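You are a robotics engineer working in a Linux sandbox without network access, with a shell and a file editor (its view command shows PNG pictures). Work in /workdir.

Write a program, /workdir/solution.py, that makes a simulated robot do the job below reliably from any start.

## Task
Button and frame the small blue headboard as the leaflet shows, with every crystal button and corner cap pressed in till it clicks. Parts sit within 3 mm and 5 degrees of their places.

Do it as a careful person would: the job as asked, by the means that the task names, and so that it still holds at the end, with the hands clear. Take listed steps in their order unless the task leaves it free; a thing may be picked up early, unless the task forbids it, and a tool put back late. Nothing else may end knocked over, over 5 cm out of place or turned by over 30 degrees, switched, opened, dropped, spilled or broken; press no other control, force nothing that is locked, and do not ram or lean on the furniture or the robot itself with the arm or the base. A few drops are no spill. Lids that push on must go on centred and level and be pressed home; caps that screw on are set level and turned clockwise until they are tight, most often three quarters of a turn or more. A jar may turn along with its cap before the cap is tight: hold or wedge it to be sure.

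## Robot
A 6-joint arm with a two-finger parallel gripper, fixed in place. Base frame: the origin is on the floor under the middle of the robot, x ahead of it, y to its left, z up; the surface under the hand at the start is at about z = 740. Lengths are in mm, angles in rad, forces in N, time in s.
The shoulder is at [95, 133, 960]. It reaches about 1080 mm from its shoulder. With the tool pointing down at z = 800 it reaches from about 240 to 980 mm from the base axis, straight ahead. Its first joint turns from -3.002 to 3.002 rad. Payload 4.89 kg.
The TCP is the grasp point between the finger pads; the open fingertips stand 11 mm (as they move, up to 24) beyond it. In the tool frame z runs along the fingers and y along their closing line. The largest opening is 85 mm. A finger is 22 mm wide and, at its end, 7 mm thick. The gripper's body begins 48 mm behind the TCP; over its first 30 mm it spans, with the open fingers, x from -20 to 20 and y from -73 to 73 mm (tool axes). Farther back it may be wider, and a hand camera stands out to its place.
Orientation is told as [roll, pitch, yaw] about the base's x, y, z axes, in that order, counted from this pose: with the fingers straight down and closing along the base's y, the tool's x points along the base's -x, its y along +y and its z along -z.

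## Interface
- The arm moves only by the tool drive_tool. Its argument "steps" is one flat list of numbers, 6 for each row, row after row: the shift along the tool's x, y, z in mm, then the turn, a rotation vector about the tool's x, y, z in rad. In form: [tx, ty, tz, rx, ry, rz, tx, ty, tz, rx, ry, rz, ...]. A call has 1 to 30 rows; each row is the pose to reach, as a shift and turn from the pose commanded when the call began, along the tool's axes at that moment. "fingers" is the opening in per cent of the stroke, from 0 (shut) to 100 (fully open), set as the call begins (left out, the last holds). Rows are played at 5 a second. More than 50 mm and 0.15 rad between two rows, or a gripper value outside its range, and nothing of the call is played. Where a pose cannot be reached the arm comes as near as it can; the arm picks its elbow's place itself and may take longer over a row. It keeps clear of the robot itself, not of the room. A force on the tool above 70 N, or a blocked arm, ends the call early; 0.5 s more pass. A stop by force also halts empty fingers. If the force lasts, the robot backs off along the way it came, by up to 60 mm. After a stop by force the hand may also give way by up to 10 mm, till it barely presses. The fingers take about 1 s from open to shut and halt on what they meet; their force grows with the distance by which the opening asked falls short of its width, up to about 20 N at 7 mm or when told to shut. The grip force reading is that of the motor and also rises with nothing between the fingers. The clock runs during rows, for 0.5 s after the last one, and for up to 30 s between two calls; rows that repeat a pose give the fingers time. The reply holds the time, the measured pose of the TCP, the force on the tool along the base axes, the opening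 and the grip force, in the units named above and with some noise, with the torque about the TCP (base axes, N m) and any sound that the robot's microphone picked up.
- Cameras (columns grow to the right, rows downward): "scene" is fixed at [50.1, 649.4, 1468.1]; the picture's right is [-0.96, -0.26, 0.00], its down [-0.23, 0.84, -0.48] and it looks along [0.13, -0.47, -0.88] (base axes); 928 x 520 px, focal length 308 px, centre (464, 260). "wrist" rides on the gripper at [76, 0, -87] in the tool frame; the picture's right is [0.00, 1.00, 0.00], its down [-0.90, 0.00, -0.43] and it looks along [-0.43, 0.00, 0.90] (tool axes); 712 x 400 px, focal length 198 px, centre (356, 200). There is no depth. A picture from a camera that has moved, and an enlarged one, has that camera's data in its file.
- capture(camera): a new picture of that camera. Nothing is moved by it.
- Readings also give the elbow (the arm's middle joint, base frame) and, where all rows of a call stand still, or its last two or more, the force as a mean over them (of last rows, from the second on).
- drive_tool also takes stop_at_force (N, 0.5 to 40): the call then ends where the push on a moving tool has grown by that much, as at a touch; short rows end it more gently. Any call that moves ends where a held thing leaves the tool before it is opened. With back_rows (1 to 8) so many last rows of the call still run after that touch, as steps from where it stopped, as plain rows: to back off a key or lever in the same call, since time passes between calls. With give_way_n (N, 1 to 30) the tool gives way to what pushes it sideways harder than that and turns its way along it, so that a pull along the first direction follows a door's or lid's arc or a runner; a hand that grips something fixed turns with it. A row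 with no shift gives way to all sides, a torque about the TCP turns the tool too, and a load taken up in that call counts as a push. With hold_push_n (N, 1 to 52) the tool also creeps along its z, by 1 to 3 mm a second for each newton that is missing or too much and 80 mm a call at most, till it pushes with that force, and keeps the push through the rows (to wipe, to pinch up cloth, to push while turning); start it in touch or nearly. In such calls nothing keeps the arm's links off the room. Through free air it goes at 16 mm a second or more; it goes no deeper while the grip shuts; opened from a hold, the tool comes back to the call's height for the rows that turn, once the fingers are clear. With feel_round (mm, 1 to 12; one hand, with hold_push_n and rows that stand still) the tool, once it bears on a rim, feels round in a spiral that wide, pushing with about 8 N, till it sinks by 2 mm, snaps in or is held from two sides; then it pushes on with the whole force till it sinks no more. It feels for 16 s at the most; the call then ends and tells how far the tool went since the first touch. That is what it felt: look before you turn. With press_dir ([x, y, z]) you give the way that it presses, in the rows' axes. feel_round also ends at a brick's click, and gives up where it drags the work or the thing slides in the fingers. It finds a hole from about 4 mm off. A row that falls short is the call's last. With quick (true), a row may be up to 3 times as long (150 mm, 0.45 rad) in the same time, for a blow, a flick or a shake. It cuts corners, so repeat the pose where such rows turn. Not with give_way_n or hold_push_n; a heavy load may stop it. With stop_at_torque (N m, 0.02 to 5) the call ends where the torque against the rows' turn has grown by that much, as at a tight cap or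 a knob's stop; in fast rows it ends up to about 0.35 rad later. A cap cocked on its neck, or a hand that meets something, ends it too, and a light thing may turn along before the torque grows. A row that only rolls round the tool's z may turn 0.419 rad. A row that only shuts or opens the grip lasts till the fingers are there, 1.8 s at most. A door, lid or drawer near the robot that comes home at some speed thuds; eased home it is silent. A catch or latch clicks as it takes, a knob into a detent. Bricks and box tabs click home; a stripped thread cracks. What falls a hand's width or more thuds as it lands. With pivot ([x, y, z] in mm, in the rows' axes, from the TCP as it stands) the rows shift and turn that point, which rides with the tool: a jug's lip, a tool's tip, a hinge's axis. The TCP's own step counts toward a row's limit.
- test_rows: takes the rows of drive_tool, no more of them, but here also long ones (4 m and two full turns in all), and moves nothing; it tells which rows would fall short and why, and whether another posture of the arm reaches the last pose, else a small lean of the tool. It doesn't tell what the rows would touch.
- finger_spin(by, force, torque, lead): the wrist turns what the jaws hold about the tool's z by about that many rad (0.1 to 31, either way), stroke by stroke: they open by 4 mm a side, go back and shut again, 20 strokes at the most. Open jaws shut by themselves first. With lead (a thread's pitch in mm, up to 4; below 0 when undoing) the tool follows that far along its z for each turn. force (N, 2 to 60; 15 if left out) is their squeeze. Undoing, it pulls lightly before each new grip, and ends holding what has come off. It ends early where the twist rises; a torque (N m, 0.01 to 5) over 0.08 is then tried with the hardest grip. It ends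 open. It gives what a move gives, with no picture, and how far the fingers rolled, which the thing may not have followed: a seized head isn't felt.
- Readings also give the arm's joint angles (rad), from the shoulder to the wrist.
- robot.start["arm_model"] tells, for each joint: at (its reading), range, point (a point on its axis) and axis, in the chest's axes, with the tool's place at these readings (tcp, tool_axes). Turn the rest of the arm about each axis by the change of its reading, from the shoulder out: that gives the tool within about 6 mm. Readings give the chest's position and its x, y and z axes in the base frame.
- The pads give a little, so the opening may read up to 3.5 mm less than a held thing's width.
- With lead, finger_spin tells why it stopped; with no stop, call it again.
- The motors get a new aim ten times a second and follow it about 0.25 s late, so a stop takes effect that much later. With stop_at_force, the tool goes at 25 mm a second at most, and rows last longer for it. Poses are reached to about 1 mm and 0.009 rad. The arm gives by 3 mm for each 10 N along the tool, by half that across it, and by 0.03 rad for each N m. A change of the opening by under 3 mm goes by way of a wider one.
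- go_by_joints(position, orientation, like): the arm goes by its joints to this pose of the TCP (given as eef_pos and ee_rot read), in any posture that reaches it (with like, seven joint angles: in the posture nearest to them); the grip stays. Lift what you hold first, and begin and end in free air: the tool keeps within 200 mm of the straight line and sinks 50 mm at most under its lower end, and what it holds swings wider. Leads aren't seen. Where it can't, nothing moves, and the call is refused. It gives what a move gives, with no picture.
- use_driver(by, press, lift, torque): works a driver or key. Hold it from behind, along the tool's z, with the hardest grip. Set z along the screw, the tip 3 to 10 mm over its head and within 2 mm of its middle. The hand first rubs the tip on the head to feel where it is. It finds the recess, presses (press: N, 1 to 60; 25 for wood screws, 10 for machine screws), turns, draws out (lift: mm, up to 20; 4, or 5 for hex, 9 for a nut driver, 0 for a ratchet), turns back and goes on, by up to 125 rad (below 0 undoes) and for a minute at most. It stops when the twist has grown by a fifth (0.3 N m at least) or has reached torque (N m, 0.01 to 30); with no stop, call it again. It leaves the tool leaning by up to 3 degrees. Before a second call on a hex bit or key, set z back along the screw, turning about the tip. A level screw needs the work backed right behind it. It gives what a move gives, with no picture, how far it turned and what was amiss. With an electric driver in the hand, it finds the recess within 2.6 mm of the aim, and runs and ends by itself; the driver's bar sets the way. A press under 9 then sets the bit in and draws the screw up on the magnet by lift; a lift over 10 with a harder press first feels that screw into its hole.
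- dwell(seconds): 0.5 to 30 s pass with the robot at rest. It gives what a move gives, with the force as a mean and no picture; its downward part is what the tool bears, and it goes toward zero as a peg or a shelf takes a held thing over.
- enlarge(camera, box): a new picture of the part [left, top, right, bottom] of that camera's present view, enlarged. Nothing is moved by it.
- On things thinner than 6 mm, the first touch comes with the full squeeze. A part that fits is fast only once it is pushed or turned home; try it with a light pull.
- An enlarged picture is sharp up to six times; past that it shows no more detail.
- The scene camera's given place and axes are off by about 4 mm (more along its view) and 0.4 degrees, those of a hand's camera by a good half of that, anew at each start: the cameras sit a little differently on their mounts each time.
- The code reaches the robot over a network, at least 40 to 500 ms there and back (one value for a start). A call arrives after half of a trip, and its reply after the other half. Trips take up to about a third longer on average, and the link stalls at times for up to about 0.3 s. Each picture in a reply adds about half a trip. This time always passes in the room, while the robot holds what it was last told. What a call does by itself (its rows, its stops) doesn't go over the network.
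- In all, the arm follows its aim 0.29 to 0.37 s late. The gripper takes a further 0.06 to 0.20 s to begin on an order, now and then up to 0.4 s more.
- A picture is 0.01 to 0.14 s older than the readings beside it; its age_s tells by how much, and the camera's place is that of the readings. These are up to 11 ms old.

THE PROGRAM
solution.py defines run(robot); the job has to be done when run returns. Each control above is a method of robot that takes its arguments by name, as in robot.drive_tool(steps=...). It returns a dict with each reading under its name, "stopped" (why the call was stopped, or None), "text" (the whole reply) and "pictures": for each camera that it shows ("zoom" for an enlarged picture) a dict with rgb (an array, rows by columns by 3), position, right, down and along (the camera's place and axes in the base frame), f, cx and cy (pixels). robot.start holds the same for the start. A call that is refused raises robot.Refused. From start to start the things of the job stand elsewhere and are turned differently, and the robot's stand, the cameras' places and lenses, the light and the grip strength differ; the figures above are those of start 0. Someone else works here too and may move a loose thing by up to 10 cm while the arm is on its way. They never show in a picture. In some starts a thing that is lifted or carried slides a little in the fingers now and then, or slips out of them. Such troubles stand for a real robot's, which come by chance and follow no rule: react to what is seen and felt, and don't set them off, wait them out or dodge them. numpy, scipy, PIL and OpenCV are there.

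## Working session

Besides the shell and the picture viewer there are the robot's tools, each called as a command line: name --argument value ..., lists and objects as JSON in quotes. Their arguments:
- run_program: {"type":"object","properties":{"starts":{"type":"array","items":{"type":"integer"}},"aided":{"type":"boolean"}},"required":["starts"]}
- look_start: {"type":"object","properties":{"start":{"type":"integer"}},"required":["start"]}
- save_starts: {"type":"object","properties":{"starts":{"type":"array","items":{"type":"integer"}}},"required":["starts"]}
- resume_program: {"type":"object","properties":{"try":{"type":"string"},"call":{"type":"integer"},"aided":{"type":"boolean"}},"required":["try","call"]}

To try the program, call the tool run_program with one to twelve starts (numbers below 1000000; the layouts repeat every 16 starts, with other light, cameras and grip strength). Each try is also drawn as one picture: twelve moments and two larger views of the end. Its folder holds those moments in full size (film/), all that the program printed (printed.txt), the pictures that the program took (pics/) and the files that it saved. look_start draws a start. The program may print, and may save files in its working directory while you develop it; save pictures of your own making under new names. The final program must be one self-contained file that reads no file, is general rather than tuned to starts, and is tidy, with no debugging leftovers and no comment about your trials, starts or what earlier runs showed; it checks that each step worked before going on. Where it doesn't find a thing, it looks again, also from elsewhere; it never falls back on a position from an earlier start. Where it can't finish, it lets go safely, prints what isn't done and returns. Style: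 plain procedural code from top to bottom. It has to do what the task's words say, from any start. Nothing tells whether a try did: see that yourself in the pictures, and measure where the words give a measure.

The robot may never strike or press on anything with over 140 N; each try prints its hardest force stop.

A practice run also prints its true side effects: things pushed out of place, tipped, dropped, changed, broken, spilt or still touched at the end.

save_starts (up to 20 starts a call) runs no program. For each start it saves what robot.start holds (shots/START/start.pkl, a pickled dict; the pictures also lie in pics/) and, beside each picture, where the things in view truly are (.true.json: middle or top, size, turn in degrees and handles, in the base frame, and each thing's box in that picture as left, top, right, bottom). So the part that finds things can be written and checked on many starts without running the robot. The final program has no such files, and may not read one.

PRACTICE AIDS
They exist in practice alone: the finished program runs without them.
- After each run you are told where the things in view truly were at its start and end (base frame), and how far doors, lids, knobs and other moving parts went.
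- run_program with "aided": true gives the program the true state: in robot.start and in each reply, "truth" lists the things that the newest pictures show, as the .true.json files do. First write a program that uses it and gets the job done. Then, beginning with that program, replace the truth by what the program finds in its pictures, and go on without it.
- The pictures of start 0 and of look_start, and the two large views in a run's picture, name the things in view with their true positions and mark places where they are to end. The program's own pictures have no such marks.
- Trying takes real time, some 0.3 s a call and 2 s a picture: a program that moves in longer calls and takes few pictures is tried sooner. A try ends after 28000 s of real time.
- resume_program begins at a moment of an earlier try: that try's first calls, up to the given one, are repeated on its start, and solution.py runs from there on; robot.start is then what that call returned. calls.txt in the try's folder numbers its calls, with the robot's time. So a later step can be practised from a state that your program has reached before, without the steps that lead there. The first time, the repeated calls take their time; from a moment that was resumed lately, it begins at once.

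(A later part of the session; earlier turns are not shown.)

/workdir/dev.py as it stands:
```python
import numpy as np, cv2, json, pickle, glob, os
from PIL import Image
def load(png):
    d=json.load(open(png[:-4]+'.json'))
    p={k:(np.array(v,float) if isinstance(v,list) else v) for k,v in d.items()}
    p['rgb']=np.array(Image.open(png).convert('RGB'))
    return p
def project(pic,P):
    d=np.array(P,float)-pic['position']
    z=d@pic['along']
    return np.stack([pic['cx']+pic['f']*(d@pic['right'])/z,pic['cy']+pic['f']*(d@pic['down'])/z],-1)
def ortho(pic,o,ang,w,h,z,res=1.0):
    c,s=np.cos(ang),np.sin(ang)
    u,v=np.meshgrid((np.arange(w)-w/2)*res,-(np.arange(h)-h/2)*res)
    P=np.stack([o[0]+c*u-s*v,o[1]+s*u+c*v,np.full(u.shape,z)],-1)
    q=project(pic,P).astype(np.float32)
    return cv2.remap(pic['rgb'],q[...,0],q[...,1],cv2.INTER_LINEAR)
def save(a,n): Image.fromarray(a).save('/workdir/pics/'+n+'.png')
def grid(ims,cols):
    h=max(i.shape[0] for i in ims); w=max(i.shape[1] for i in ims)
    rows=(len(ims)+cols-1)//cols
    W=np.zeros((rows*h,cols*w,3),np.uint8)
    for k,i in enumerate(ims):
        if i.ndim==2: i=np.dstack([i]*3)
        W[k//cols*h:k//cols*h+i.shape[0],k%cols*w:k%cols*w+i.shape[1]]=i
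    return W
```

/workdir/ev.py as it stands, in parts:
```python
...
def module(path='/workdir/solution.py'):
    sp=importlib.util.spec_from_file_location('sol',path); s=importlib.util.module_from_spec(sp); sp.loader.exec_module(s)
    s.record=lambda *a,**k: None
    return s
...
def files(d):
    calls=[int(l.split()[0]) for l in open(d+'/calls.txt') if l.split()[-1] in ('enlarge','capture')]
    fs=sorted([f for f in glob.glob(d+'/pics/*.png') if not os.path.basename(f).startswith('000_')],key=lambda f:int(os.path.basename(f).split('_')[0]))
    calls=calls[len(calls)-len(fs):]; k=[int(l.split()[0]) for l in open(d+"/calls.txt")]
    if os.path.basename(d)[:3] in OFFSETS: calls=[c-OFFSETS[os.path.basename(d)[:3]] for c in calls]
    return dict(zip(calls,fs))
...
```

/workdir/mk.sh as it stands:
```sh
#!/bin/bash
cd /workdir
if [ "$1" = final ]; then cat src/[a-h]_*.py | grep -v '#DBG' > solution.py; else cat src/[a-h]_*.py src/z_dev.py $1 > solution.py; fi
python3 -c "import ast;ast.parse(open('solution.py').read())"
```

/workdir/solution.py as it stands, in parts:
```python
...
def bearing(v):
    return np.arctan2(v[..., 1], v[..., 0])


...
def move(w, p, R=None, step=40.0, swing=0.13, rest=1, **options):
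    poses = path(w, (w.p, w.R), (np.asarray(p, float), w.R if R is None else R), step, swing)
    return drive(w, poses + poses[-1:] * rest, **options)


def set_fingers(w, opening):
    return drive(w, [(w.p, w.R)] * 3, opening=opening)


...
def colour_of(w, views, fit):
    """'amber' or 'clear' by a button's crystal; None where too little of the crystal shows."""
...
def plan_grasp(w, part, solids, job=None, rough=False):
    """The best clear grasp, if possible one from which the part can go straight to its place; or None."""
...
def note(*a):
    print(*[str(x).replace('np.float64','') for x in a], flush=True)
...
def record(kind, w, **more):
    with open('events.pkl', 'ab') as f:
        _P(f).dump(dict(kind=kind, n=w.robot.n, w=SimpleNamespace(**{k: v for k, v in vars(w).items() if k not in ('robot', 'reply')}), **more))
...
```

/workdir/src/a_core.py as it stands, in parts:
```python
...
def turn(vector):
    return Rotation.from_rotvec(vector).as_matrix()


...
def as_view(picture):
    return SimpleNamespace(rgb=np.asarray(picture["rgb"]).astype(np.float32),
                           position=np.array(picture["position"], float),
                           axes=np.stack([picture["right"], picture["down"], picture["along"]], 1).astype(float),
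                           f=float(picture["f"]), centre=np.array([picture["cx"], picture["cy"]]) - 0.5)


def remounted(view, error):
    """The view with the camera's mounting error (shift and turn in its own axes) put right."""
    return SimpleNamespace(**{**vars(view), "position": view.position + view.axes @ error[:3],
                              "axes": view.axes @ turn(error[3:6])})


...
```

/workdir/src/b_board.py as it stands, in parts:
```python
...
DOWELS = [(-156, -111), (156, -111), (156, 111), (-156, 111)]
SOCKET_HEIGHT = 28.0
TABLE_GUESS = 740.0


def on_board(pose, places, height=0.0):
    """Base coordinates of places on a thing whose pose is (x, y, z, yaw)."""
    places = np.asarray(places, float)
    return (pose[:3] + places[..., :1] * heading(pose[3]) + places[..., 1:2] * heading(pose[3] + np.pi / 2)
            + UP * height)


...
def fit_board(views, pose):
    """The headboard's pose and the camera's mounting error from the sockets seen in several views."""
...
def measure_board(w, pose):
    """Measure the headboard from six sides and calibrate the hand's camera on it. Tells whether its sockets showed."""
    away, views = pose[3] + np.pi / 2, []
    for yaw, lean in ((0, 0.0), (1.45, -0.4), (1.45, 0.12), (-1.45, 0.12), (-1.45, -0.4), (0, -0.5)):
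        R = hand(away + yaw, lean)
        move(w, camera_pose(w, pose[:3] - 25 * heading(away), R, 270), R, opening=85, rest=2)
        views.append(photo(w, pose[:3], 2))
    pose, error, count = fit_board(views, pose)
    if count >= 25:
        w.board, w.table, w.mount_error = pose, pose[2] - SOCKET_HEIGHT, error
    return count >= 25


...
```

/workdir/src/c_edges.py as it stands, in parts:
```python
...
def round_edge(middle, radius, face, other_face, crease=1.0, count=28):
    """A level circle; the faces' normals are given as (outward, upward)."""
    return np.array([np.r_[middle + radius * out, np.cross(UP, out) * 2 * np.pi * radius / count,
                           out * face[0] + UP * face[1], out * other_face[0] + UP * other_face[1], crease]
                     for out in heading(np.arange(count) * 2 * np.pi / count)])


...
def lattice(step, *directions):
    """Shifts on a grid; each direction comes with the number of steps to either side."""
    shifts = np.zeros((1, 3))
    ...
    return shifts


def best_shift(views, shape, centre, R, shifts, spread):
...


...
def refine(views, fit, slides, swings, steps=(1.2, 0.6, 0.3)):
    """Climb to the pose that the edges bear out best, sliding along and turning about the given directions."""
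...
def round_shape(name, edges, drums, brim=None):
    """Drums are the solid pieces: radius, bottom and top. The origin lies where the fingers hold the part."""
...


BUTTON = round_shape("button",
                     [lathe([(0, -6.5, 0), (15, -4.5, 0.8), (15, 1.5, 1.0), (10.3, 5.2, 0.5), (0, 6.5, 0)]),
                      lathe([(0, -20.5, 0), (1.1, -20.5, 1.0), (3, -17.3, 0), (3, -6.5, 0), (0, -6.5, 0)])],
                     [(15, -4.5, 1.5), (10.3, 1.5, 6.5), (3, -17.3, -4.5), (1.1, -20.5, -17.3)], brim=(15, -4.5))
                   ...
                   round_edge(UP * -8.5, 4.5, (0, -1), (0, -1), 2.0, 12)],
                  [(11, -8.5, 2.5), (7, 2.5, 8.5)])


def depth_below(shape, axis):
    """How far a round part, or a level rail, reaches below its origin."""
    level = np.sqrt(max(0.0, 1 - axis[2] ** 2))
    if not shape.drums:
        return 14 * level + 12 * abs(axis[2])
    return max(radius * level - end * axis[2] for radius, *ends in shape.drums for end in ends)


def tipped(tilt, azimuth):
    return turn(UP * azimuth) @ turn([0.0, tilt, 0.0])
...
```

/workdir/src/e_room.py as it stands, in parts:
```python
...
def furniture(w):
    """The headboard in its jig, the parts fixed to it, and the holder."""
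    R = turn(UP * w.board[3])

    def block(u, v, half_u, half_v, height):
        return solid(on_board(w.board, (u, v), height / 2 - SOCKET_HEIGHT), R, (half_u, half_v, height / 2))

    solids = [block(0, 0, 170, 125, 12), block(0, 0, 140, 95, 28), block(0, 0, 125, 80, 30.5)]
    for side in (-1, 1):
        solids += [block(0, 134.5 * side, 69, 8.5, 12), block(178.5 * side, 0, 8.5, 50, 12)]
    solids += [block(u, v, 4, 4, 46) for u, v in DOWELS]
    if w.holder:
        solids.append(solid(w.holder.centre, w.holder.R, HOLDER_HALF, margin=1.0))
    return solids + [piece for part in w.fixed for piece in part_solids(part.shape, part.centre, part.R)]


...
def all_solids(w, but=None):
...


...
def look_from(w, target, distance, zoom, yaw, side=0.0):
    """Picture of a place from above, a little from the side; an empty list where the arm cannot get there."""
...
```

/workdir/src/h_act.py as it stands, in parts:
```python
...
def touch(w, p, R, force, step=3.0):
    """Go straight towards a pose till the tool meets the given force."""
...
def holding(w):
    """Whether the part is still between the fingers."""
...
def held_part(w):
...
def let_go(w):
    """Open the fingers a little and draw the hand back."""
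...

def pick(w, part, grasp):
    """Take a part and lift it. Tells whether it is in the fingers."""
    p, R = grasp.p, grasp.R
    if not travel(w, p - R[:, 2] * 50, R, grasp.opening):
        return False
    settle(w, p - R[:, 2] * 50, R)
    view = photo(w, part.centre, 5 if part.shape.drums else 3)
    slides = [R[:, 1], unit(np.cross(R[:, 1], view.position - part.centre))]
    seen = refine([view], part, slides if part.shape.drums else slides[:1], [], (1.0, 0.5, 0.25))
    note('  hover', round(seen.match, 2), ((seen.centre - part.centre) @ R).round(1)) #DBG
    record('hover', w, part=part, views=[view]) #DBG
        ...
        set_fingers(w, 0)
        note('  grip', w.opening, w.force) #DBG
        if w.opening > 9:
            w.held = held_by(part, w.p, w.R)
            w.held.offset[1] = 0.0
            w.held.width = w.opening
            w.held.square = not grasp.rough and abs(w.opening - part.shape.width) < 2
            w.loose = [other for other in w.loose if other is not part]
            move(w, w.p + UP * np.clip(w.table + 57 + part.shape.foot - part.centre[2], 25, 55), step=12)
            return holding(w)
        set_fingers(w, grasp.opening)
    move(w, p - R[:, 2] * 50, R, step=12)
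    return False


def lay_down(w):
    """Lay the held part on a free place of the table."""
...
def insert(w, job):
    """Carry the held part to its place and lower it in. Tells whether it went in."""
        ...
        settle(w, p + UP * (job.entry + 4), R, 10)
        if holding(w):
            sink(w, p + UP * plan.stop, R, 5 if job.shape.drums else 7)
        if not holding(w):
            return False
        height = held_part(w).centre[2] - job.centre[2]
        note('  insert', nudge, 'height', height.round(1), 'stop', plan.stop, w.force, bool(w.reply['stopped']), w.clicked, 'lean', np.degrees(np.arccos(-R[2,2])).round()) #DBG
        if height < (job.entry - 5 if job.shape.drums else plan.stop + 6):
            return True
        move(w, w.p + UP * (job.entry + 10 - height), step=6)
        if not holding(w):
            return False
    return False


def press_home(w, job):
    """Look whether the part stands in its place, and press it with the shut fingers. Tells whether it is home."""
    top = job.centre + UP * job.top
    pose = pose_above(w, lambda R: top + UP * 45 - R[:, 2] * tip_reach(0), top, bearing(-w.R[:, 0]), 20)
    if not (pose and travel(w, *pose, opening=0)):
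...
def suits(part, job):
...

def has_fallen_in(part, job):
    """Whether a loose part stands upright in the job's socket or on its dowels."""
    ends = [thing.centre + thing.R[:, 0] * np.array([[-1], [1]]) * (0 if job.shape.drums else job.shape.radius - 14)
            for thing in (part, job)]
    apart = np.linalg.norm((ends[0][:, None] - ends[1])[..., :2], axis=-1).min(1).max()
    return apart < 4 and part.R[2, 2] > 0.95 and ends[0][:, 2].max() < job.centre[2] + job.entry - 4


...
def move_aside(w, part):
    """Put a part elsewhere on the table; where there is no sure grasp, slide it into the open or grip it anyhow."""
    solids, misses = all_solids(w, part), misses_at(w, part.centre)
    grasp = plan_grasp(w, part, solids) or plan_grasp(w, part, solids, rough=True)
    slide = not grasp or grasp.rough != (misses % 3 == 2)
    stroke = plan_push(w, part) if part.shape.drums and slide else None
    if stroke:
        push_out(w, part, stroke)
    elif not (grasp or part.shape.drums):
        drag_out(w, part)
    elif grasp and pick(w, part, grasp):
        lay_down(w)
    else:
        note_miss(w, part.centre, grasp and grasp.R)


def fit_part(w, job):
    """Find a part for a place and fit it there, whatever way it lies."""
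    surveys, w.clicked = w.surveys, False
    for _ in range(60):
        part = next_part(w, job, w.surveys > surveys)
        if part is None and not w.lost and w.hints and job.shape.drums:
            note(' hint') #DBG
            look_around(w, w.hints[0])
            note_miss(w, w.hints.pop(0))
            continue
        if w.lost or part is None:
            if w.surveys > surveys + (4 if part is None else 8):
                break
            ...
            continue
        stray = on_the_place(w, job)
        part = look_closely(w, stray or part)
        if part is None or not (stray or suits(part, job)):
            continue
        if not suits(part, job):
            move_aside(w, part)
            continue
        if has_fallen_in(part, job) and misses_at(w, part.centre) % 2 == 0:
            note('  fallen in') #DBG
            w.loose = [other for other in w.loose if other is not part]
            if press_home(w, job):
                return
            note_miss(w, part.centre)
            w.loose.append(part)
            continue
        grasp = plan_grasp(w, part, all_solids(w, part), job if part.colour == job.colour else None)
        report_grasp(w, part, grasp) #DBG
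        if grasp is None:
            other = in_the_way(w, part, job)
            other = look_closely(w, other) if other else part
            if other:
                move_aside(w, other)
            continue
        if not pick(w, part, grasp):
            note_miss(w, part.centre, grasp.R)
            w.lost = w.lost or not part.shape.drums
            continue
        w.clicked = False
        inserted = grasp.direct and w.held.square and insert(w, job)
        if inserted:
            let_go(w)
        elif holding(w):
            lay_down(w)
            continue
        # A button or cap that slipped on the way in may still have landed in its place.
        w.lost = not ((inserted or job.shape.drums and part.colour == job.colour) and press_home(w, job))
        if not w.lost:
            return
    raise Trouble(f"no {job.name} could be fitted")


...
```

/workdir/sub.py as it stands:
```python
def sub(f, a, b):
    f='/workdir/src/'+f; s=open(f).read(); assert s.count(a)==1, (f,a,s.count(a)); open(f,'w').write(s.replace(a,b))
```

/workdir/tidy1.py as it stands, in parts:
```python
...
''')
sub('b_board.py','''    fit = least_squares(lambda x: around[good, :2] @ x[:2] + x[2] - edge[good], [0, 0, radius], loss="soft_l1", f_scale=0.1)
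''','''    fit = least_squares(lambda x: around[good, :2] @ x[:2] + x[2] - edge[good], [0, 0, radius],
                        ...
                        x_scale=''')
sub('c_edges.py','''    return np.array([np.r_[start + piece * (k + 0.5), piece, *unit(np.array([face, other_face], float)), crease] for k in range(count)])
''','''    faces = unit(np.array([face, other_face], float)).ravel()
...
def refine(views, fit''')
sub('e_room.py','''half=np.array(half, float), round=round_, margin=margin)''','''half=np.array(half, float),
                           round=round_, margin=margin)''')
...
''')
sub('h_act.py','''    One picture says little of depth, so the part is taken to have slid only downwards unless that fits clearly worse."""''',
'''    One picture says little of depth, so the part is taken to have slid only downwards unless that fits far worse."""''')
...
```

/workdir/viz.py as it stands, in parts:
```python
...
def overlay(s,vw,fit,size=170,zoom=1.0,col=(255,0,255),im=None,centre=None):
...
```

```bash
cd /workdir && cat runs/032_start128/pics/002_zoom.json | tr -d ' \n' | cut -c1-400; echo; cat > cal2.py <<'E'
import ev, numpy as np, pickle
from scipy.optimize import least_squares
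np.set_printoptions(precision=1,suppress=True,linewidth=170)
s=ev.module(); D=pickle.load(open('cal.pkl','rb'))
def fit(V,seen,pose,use,extra=()):
    S={k:(np.array([i for kk,i,_ in seen if kk==k]),np.array([p for kk,_,p in seen if kk==k])) for k in use}
    def res(x):
        so=s.on_board(x[6:10],s.SOCKETS); e=dict(zip(extra,x[10:])); out=[]
        for k,(i,p) in S.items():
            v=s.remounted(V[k],x); l=(so[i]-v.position)@v.axes; q=l[:,:2]/l[:,2:]
            q=q*(1+e.get('f',0)+e.get('k',0)*(q**2).sum(1,keepdims=True))+[e.get('cx',0),e.get('cy',0)]
            out.append(v.centre+v.f*q-p)
        return np.r_[np.vstack(out).ravel(),x[:3]*0.04,x[3:6]*25]
    f=least_squares(res,np.r_[np.zeros(6),pose,np.zeros(len(extra))],loss='soft_l1',f_scale=0.3,x_scale=[1,1,1,.005,.005,.005,1,1,1,.005]+[.005]*len(extra))
    return f
def show(t,f): x=f.x; print('  %-14s'%t,'res %.3f'%np.median(np.abs(f.fun)),x[:3],x[3:6]*1000,x[6:9],'yaw %.2f'%np.degrees(x[9]),x[10:]*1000)
if __name__=='__main__':
  for d,(V,seen,pose,ages) in D.items():
    print(d)
    show('6',fit(V,seen,pose,range(6)))
    show('8',fit(V,seen,pose,range(8)))
    show('16',fit(V,seen,pose,range(16)))
    show('16 f',fit(V,seen,pose,range(16),['f']))
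    show('16 f k',fit(V,seen,pose,range(16),['f','k']))
    show('16 f k c',fit(V,seen,pose,range(16),['f','k','cx','cy']))
E
python3 cal2.py
```

```text
{"position":[548.0,255.9,1039.4],"right":[-0.7088,0.7054,0.002],"down":[0.6366,0.6385,0.4326],"along":[0.3038,0.3079,-0.9016],"f":395.5,"cx":356.0,"cy":310.8,"age_s":0.137}

runs/032_start105
  6              res 0.173 [ 0.9  1.  -3.1] [-4.6  0.7 -5.4] [553.2 412.9 767.8] yaw -44.76 []
  8              res 0.126 [ 1.3  1.2 -3. ] [-3.9 -2.4 -1.7] [553.2 412.9 767.8] yaw -45.03 []
  16             res 0.173 [ 1.3  1.4 -2.9] [-2.9 -2.2 -1.7] [553.2 412.8 767.9] yaw -45.02 []
  16 f           res 0.171 [ 1.3  1.4 -2.8] [-3.  -2.2 -1.7] [553.2 412.8 767.9] yaw -45.02 [-0.4]
  16 f k         res 0.171 [ 1.3  1.4 -2.8] [-2.9 -2.1 -1.7] [553.2 412.8 767.8] yaw -45.02 [-0.5  0.3]
  16 f k c       res 0.178 [ 1.2  1.4 -2.7] [-2.4 -2.3 -1.8] [553.2 412.8 767.8] yaw -45.02 [-0.7  0.4 -0.5 -0.7]
runs/032_start112
  6              res 0.123 [ 1.1 -2.2 -2.7] [-4.1 -3.3  7.1] [588.3 305.2 768.3] yaw -45.45 []
  8              res 0.130 [ 0.4 -2.6 -2.5] [-4.8  2.1  0.3] [588.3 305.4 768.1] yaw -44.97 []
  16             res 0.135 [ 0.5 -2.3 -2.3] [-3.5  2.   0.4] [588.2 305.4 768.2] yaw -44.98 []
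  16 f           res 0.131 [ 0.5 -2.3 -2.3] [-3.6  2.   0.4] [588.2 305.4 768.2] yaw -44.98 [-0.3]
  16 f k         res 0.134 [ 0.5 -2.3 -2.3] [-3.6  2.   0.4] [588.2 305.4 768.2] yaw -44.98 [-0.3  0. ]
  16 f k c       res 0.135 [ 0.6 -2.3 -2.2] [-2.9  2.2  0.5] [588.2 305.4 768.2] yaw -44.99 [-0.5  0.1  0.9 -1. ]
runs/032_start127
  6              res 0.129 [ 1.2  0.1 -1. ] [ 1.5 -1.   5.2] [625.2 411.9 767.7] yaw -45.52 []
  8              res 0.143 [ 1.  -0.5 -0.9] [ 0.1  3.3 -3.5] [624.9 412.1 767.7] yaw -44.95 []
  16             res 0.168 [ 1.2 -0.1 -0.8] [ 1.2  2.3 -3.5] [625.  412.1 767.7] yaw -44.98 []
  16 f           res 0.164 [ 1.2 -0.1 -0.7] [ 1.1  2.3 -3.5] [625.  412.1 767.7] yaw -44.98 [-0.5]
  16 f k         res 0.163 [ 1.2 -0.1 -0.8] [ 1.2  2.3 -3.5] [625.  412.1 767.7] yaw -44.98 [-0.6  0.4]
  16 f k c       res 0.154 [ 1.2 -0.2 -0.6] [ 2.6  2.4 -3.5] [625.  412.1 767.7] yaw -44.98 [-1.   0.5  0.3 -1.8]
runs/032_start128
  6              res 0.156 [-1.9  2.5  1.1] [-5.6 -5.5  8.1] [588.  306.1 768.1] yaw -45.68 []
  8              res 0.145 [-1.6  2.4  1.2] [-5.8 -2.4 -2.8] [587.7 306.4 768.1] yaw -45.05 []
  16             res 0.182 [-1.9  2.7  1.3] [-5.1 -1.7 -2.8] [587.7 306.4 768.1] yaw -45.03 []
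  16 f           res 0.175 [-1.9  2.7  1.3] [-4.9 -1.7 -2.8] [587.7 306.4 768.1] yaw -45.03 [0.3]
  16 f k         res 0.180 [-1.9  2.7  1.2] [-4.8 -1.7 -2.8] [587.7 306.4 768.1] yaw -45.02 [0.2 0.3]
  16 f k c       res 0.169 [-2.1  2.7  1.4] [-4.2 -2.1 -2.9] [587.7 306.4 768.1] yaw -45.01 [-0.   0.4 -1.7 -0.9]
runs/032_start3
  6              res 0.100 [-1.8 -0.4  1. ] [-2.8  5.4 -3.2] [660.2 305.5 767.5] yaw -44.54 []
  8              res 0.101 [-1.3 -0.8  1.1] [-3.9  1.2  3.6] [660.3 305.2 767.5] yaw -45.00 []
  16             res 0.172 [-1.2 -0.2  1.1] [-1.9  0.8  3.5] [660.3 305.2 767.6] yaw -45.00 []
  16 f           res 0.156 [-1.2 -0.4  1.5] [-2.7  0.8  3.5] [660.3 305.2 767.6] yaw -45.00 [-2.]
  16 f k         res 0.155 [-1.2 -0.3  1.5] [-2.3  0.8  3.5] [660.3 305.2 767.6] yaw -45.00 [-2.1  0.6]
  16 f k c       res 0.149 [-1.2 -0.4  1.7] [-1.   0.9  3.6] [660.3 305.2 767.6] yaw -45.00 [-2.5  0.8  0.5 -1.9]
runs/032_start7
  6              res 0.093 [-2.4  1.3  1. ] [-2.5 -0.5  1.1] [625.4 270.5 767.9] yaw -44.90 []
  8              res 0.091 [-2.4  1.2  1. ] [-2.7 -0.9  2.1] [625.4 270.5 767.8] yaw -44.97 []
  16             res 0.110 [-2.4  1.2  1. ] [-2.7 -1.   2.5] [625.4 270.5 767.9] yaw -44.99 []
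  16 f           res 0.102 [-2.4  1.3  0.8] [-2.4 -1.   2.4] [625.4 270.5 767.9] yaw -44.99 [1.]
  16 f k         res 0.104 [-2.4  1.3  0.7] [-2.3 -1.   2.4] [625.4 270.5 767.8] yaw -44.99 [1.  0.2]
  16 f k c       res 0.102 [-2.4  1.4  0.7] [-2.7 -1.   2.5] [625.4 270.5 767.8] yaw -44.99 [ 1.   0.2 -0.   0.7]
```

```bash
cd /workdir && cat > cal3.py <<'E'
from cal2 import *
import dev, viz, cv2
np.set_printoptions(precision=2)
sets={'6':range(6),'8':range(8),'10a':[*range(8),13,14],'10b':[*range(8),12,15],'12':[*range(8),12,13,14,15]}
lens=np.array([[0,1,0],[-.9,0,-.43],[-.43,0,.9]])
pts=np.array([[-76,0,105],[-18,0,200],[-76,0,160]])@lens.T
for t,use in sets.items():
    E=[]
    for d,(V,seen,pose,ages) in D.items():
        a,b=fit(V,seen,pose,range(16)).x,fit(V,seen,pose,use).x
        e=[np.linalg.norm((a[:3]+s.turn(a[3:6])@p)-(b[:3]+s.turn(b[3:6])@p)) for p in pts]
        E.append(e+[np.abs(s.on_board(a[6:],s.DOWELS)-s.on_board(b[6:],s.DOWELS)).max()])
    print(t,np.mean(E,0),np.max(E,0))
UP=s.UP; X,Y=np.eye(3)[:2]
def dowel(L): return s.round_shape("dowel",[s.round_edge(UP*-3.5,4,(1,0),(0.87,0.5),0,20),s.round_edge(UP*-L,4,(0,-1),(1,0),0,20),s.round_edge(UP*0,2,(0.87,0.5),(0,1),0.5,10)],[(4,-L,0)])
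SOCKET=s.round_shape('socket',[s.round_edge(0*UP,r,(0,1),(0,1),1.0,20) for r in (3.4,6.5)],[(6.5,0,0)])
def loc(V,sh,c):
    f=s.best_shift(V,sh,c,np.eye(3),s.lattice(0.7,(X,8),(Y,8)),0.5)
    return s.refine(V,f,[X,Y],[],(0.5,0.25,0.12))
np.set_printoptions(precision=1)
rows=[]
for d,(V,seen,pose,ages) in D.items():
    x=fit(V,seen,pose,sets['10a']).x; F=list(ev.files(d).values())[16:]; r=[]; o=[]
    P=[s.on_board(x[6:],q,18) for q in s.DOWELS]+[s.on_board(x[6:],q) for q in ((0, 55), (102, 0), (-102, 0), (68, -55))]
    for k,(f,c) in enumerate(zip(F,P)):
        v=s.remounted(s.as_view(dev.load(f)),x); g=loc([v],dowel(34) if k<4 else SOCKET,c+[1.3,-2,0])
        h=loc([v],s.CAP if k<4 else s.BUTTON,c+UP*(0 if k<4 else 8))
        o.append('%s %.2f/%.2f'%((g.centre-c)[:2],g.match,h.match)); r.append(viz.overlay(s,v,g,130,1.3))
    print(d[-8:],*o); rows.append(np.hstack(r))
cv2.imwrite('o.png',np.vstack(rows)[...,::-1])
E
python3 cal3.py
```

```text
6 [0.44 0.19 0.42 1.56] [0.81 0.35 0.74 2.5 ]
8 [0.25 0.16 0.19 0.12] [0.42 0.32 0.32 0.15]
10a [0.16 0.1  0.13 0.09] [0.21 0.16 0.17 0.14]
10b [0.26 0.14 0.2  0.1 ] [0.41 0.22 0.3  0.13]
12 [0.17 0.09 0.13 0.07] [0.32 0.12 0.23 0.1 ]
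start105 [ 0.1 -0. ] 0.61/0.30 [-0.4  0.1] 0.65/0.23 [0.  0.2] 0.88/0.22 [-0.6 -0.1] 0.60/0.26 [-0.1  0.2] 0.99/0.23 [-0.1  0.2] 0.99/0.23 [0.  0.1] 0.99/0.24 [-0.1  0.1] 0.99/0.21
start112 [-0.1  0.1] 0.64/0.31 [-0.5 -0. ] 0.54/0.23 [ 0.  -0.1] 0.71/0.22 [ 0. -0.] 0.63/0.29 [0.1 0.1] 0.99/0.24 [0.  0.1] 0.99/0.25 [0.1 0.4] 0.99/0.26 [0.  0.2] 0.99/0.26
start127 [ 0.9 -1.4] 0.39/0.28 [-0.1 -0. ] 0.58/0.24 [ 0.  -0.2] 0.76/0.21 [ 0. -0.] 0.69/0.24 [0.  0.2] 0.99/0.26 [-0.1 -0. ] 0.99/0.27 [0.1 0.4] 0.99/0.23 [0.3 0.2] 0.99/0.24
start128 [-0.1 -0.1] 0.66/0.26 [0.  0.3] 0.71/0.23 [-0.4  0.2] 0.87/0.26 [-0.4  0.1] 0.72/0.28 [-0.1  0.2] 0.99/0.25 [0.1 0.3] 0.99/0.22 [ 0.1 -0. ] 0.99/0.24 [0.1 0.3] 0.99/0.27
2_start3 [ 0.2 -0.1] 0.70/0.29 [-0.1 -0.3] 0.76/0.26 [0.1 0.1] 0.72/0.19 [-0.2 -0.4] 0.71/0.27 [ 0.  -0.1] 0.99/0.24 [-0.1 -0.2] 0.99/0.27 [0.  0.2] 0.99/0.26 [ 0.  -0.2] 0.99/0.23
2_start7 [0.  0.1] 0.65/0.29 [ 0.  -0.3] 0.78/0.25 [ 0.1 -0. ] 0.86/0.24 [-0.1 -0. ] 0.74/0.25 [0.  0.1] 0.99/0.25 [ 0. -0.] 0.99/0.23 [0.1 0.1] 0.99/0.24 [0.  0.1] 0.99/0.26
```

View /workdir/o.png

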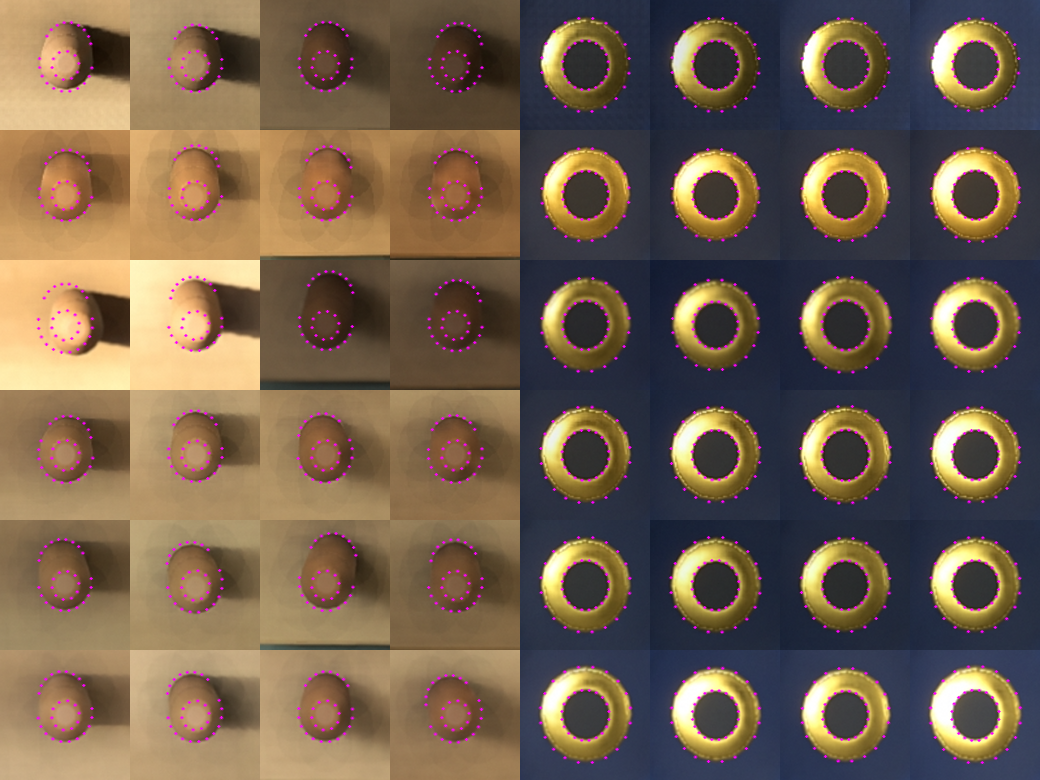

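```bash
cd /workdir && python3 - <<'E'
import re
L=[l.split() for l in open('runs/029_start128/calls.txt') if re.match(r'\d+ ',l)]
def show(a,b):
    print(' '.join(('E' if L[k][3]!='drive_tool' else '%.1f'%(float(L[k][1])-float(L[k-1][1]))) for k in range(a,b)).replace(' E','E')); print()
show(12,52); show(158,390); show(680,926)
E
```

```text
5.8E 2.2E 2.2E 2.1E 2.3E 2.1E 2.0E 2.4E 2.4E 2.3E 2.3E 1.7E 1.9E 2.4E 2.1E 2.3E 2.3E 33.2E 2.0E 4.6 1.0

1.8 3.7E 2.0E 4.3E 2.1E 3.0E 13.3 1.0 1.0 1.1 0.9E 1.4 1.0 0.9 1.0 2.1 1.0 1.0 0.9 1.0 2.0 2.0 7.2 1.4 1.4 0.9 1.0 1.0 2.5 1.8 2.7 4.4E 2.2E 3.0E 5.8E 2.3E 3.1E 3.9E 2.9E 3.1E 7.4E 2.2E 3.1E 6.8E 2.1E 3.1E 4.0E 2.9E 3.0E 7.8E 2.0E 3.1E 6.1E 2.0E 3.1E 8.4E 2.9E 3.0E 7.9E 2.0E 3.1E 3.4E 2.2E 3.0E 2.2E 2.2E 2.0E 1.8E 2.3E 2.3E 2.6E 2.4E 1.8E 2.2E 2.2E 2.2E 2.0E 1.9E 34.7E 2.2E 4.3E 2.9E 3.0E 8.1E 2.0E 3.0E 7.0E 2.4E 3.0E 8.4 1.0 1.0 1.0 1.1E 2.2 1.0 1.0 1.0 2.2 1.0 1.0 1.0 1.0 1.8 2.0 4.7 1.6 1.0 1.0 1.0 2.2 1.6 1.8 3.7E 2.1E 3.0E 8.8E 2.3E 2.2E 8.3 1.0 1.0 1.0 1.0E 1.4 1.0 1.1 1.0 2.0 1.0 1.0 1.0 1.0 1.8 2.0 2.7 1.6 1.0 1.0 1.0 2.3 1.6 1.8 4.8E 2.2E 2.3E 6.3 1.2 1.0 1.0 1.0E 1.5 1.0 1.0 1.0 2.3

E 2.0E 7.6 1.0 1.0 1.0 1.0E 1.4 1.0 1.0 1.0 2.0 1.0 1.0 1.0 1.9 2.0 4.1 1.2 1.0 1.0 1.0 3.6 1.7 1.8 1.4 1.2 1.0 1.1 1.0 2.9 1.8 4.1E 2.2E 2.2E 6.6 1.0 1.0 1.0 1.0E 1.4 1.0 1.0 1.0 2.0 1.0 1.0 1.0 0.9 1.8 2.0 5.2 1.2 1.0 1.0 0.9 2.0 3.0 2.3 1.8 1.3 1.2 1.0 1.1 1.0 2.8 1.8 3.9E 2.0E 2.0E 6.8 1.0 1.0 1.0 1.0E 1.4 0.9 1.0 1.0 2.2 1.0 1.0 1.0 1.0 1.8 2.0 4.8 1.2 1.0 1.0 1.0 2.9 1.5 1.9 1.9 1.2 2.8 1.8 3.5E 2.3E 2.2E 2.4E 2.1E 2.3E 1.9E 2.4E 2.4E 2.4E 2.4E 2.6E 2.1E 2.2E 2.2E 2.1E 2.1E 32.3E 3.0E 2.2E 2.2E 2.1E 2.2E 1.9E 2.4E 3.2E 2.3E 2.3E 1.8E 2.1E 2.1E 3.1E 2.3E 2.1E 32.7E 2.3E 2.3E 2.4E 3.0E 3.0E 1.8E 2.2E 2.4E 2.3E 2.4E 2.6E 2.3E 2.2E 2.2E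 2.3E 2.8E 34.5E 2.0E 2.0E 6.7 1.0E 1.4 1.0 1.0 1.0 2.0 1.0 1.0 1.0 1.8 2.0 4.1 1.2 1.0 1.0 1.0 2.6 1.8 1.8 1.4 1.2 1.0 1.0 0.9 2.7 1.8 4.2E
```

```bash
cd /workdir && cat > e5.py <<'E'
from sub import sub
sub('b_board.py','''    """Measure the headboard from six sides and calibrate the hand's camera on it. Tells whether its sockets showed."""''',
'''    """Measure the headboard and calibrate the hand's camera on it. Tells whether its sockets showed."""''')
sub('b_board.py','''    pose, error, count = fit_board(views, pose)
    if count >= 25:
        w.board, w.table, w.mount_error = pose, pose[2] - SOCKET_HEIGHT, error
    return count >= 25
''','''    pose, _, count = fit_board(views, pose)
    if count < 25:
        return False
    w.board, w.table = pose, pose[2] - SOCKET_HEIGHT
    # Views far apart tell the camera's roll from the headboard's turn; low ones tell its tilt from its shift.
    for distance, zoom, yaw, side in ((270, 2, 0, -220), (270, 2, 0, 220), (190, 1.5, 1.45, 0), (190, 1.5, -1.45, 0)):
        views += look_from(w, pose[:3], distance, zoom, away + yaw, side)
    w.board, w.mount_error, _ = fit_board(views, pose)
    w.table = w.board[2] - SOCKET_HEIGHT
    return True
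''')
sub('b_board.py','''SOCKET_HEIGHT = 28.0
''','''SOCKET_HEIGHT = 28.0
DOWEL_HEIGHT = 46.0
''')
sub('e_room.py','block(u, v, 4, 4, 46)','block(u, v, 4, 4, DOWEL_HEIGHT)')
sub('c_edges.py','''                  [(11, -8.5, 2.5), (7, 2.5, 8.5)])

''','''                  [(11, -8.5, 2.5), (7, 2.5, 8.5)])
SOCKET = round_shape("socket", [round_edge(np.zeros(3), radius, (0, 1), (0, 1), 1.0, 20) for radius in (3.4, 6.3)],
                     [(6.3, 0, 0)])


def dowel_shape(length):
    """What shows of a dowel from above; its origin lies at the tip."""
    return round_shape("dowel", [round_edge(UP * -length, 4, (0, -1), (1, 0), 0.0, 20),
                                 round_edge(UP * -3.5, 4, (1, 0), (0.87, 0.5), 0.0, 20),
                                 round_edge(np.zeros(3), 2, (0.87, 0.5), (0, 1), 0.5, 10)], [(4, -length, 0)])

''')
sub('h_act.py','''def pick(w, part, grasp):
    """Take a part and lift it. Tells whether it is in the fingers."""
''','''def grip(w, part, grasp):
    """Shut the fingers on a part. Tells whether it is between them; if not, the hand is drawn back."""
''')
sub('h_act.py','''            move(w, w.p + UP * np.clip(w.table + 57 + part.shape.foot - part.centre[2], 25, 55), step=12)
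            return holding(w)
        set_fingers(w, grasp.opening)
    move(w, p - R[:, 2] * 50, R, step=12)
    return False
''','''            return True
        set_fingers(w, grasp.opening)
    move(w, p - R[:, 2] * 50, R, step=12)
    return False


def lift(w):
    """Lift the gripped part. Tells whether it is still in the fingers."""
    move(w, w.p + UP * np.clip(w.table + 57 + w.held.shape.foot - held_part(w).centre[2], 25, 55), step=12)
    return holding(w)
''')
sub('h_act.py','elif grasp and pick(w, part, grasp):','elif grasp and grip(w, part, grasp) and lift(w):')
sub('h_act.py','''def has_fallen_in(part, job):
    """Whether a loose part stands upright in the job's socket or on its dowels."""
    ends = [thing.centre + thing.R[:, 0] * np.array([[-1], [1]]) * (0 if job.shape.drums else job.shape.radius - 14)
            for thing in (part, job)]
    apart = np.linalg.norm((ends[0][:, None] - ends[1])[..., :2], axis=-1).min(1).max()
    return apart < 4 and part.R[2, 2] > 0.95 and ends[0][:, 2].max() < job.centre[2] + job.entry - 4
''','''def joints_of(part):
    """Where a part meets its socket or dowels: the middle of a round part, the two holes of a rail."""
    alongs = [0] if part.shape.drums else [14 - part.shape.radius, part.shape.radius - 14]
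    return part.centre + np.outer(alongs, part.R[:, 0])


def stands_in(part, job):
    """Whether a part stands upright in the job's socket or on its dowels."""
    apart = np.linalg.norm((joints_of(part)[:, None] - joints_of(job))[..., :2], axis=-1).min(1).max()
    return apart < 4 and part.R[2, 2] > 0.95 and joints_of(part)[:, 2].max() < job.centre[2] + job.entry - 4


def aim_anew(w, job):
    """The headboard has play in its jig: see where the job's socket or dowels are now. Tells whether they are bare."""
    mark, height = (SOCKET, SOCKET_HEIGHT) if job.shape is BUTTON else (dowel_shape(job.entry), DOWEL_HEIGHT)
    seen = []
    for place in joints_of(job) * [1, 1, 0] + UP * (w.table + height):
        views = look_from(w, place, 200, 5, w.board[3] + np.pi / 2)
        if not views:
            return False
        fit = best_shift(views, mark, place, np.eye(3), lattice(0.7, ((1, 0, 0), 8), ((0, 1, 0), 8)), 0.5)
        fit = refine(views, fit, np.eye(3)[:2], [], (0.5, 0.25, 0.12))
        note('  aim', mark.name, round(fit.match, 2), (fit.centre - place).round(1)) #DBG
        record('aim', w, job=job, views=views) #DBG
        if fit.match < 0.5:
            return False
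        seen.append(fit.centre)
    job.centre = np.r_[np.mean(seen, 0)[:2], job.centre[2]]
    if not job.shape.drums:
        job.R = turn(UP * bearing(seen[1] - seen[0]))
    return True


def part_in_place(w, job):
    """The button or cap that stands in the job's place already, or None."""
    views = [view for side in (-65, 65) for view in look_from(w, job.centre, 200, 4, w.board[3] + np.pi / 2, side)]
    if not views:
        return None
    shifts = lattice(1.0, ((1, 0, 0), 4), ((0, 1, 0), 4), (UP, 6))
    fit = refine(views, best_shift(views, job.shape, job.centre + UP * 5, job.R, shifts, 0.7), np.eye(3), [])
    fit.colour = colour_of(w, views, fit) if job.shape is BUTTON else None
    note('  in place?', round(fit.match, 2), (fit.centre - job.centre).round(1), fit.colour) #DBG
    record('place', w, job=job, views=views) #DBG
    return fit if fit.match > 0.42 and stands_in(fit, job) else None


def sits_fast(w, part, job):
    """Try a part that gave no click with a light pull. If it comes out, it is laid on the table."""
    grasp = plan_grasp(w, part, all_solids(w))
    if not (grasp and grip(w, part, grasp)):
        return False
    start = w.p
    touch(w, start + UP * 8, w.R, 2.5, 1.0)
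    note('  pull', (w.p - start).round(1), w.force, w.reply['stopped']) #DBG
    if holding(w) and w.reply["stopped"]:
        move(w, start, step=2)
        let_go(w)
        return part.centre[2] < job.centre[2] + 1.5
    if holding(w) and lift(w):
        lay_down(w)
    return False


def finish_in_place(w, job):
    """After an attempt that failed, look at the place, and press home a button or cap that stands in it after all."""
    if aim_anew(w, job) or not job.shape.drums:
        return False
    part = part_in_place(w, job)
    return part is not None and suits(part, job) and (press_home(w, job) or sits_fast(w, part, job))
''')
sub('h_act.py','''    surveys, w.clicked = w.surveys, False
    for _ in range(60):
''','''    surveys, attempts, w.clicked = w.surveys, 0, False
    for _ in range(60):
        if attempts == 10:
            break
''')
sub('h_act.py','if has_fallen_in(part, job) and','if stands_in(part, job) and')
sub('h_act.py','''        if not pick(w, part, grasp):
''','''        if not (grip(w, part, grasp) and lift(w)):
''')
sub('h_act.py','''        w.clicked = False
        inserted = grasp.direct and w.held.square and insert(w, job)
        if inserted:
            let_go(w)
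        elif holding(w):
            lay_down(w)
            continue
        # A button or cap that slipped on the way in may still have landed in its place.
        w.lost = not ((inserted or job.shape.drums and part.colour == job.colour) and press_home(w, job))
        if not w.lost:
            return
''','''        if not (grasp.direct and w.held.square):
            lay_down(w)
            continue
        attempts += 1
        if put_in(w, job):
            w.lost = False
            return
''')
sub('h_act.py','''def fit_part(w, job):
''','''def put_in(w, job):
    """Fit the held part, or else get it out of the fingers. Tells whether it is home."""
    w.clicked = False
    if insert(w, job):
        let_go(w)
        if press_home(w, job):
            return True
        w.lost = True
    elif holding(w):
        lay_down(w)
    return finish_in_place(w, job)


def fit_part(w, job):
''')
E
python3 e5.py && cat > src/x_fault.py <<'E'
_press, _mk, _calls = press_home, make_job, Counter()
def press_home(w, job):
    k = len(w.fixed); _calls[k] += 1
    if k in (1, 14) and _calls[k] <= 2:
        note('FAULT press result hidden', _press(w, job)); return False
    if k in (2, 15) and _calls[k] <= 2:
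        note('FAULT press skipped'); return False
    if k in (3,) and _calls[k] <= 1:
        note('FAULT press skipped once'); return False
    return _press(w, job)
def make_job(w, *step):
    job = _mk(w, *step); k = len(w.fixed)
    if k in (5, 11, 12, 16):
        job.centre = job.centre + job.R[:, 1] * (3.2 if k == 16 else 4.6); job.nudges = job.nudges[:4]; note('FAULT place shifted')
    return job
E
./mk.sh final; python3 unused.py; awk 'length>120' solution.py; ./mk.sh src/x_fault.py
```

```text
unused top ['run']
unused attrs []
```

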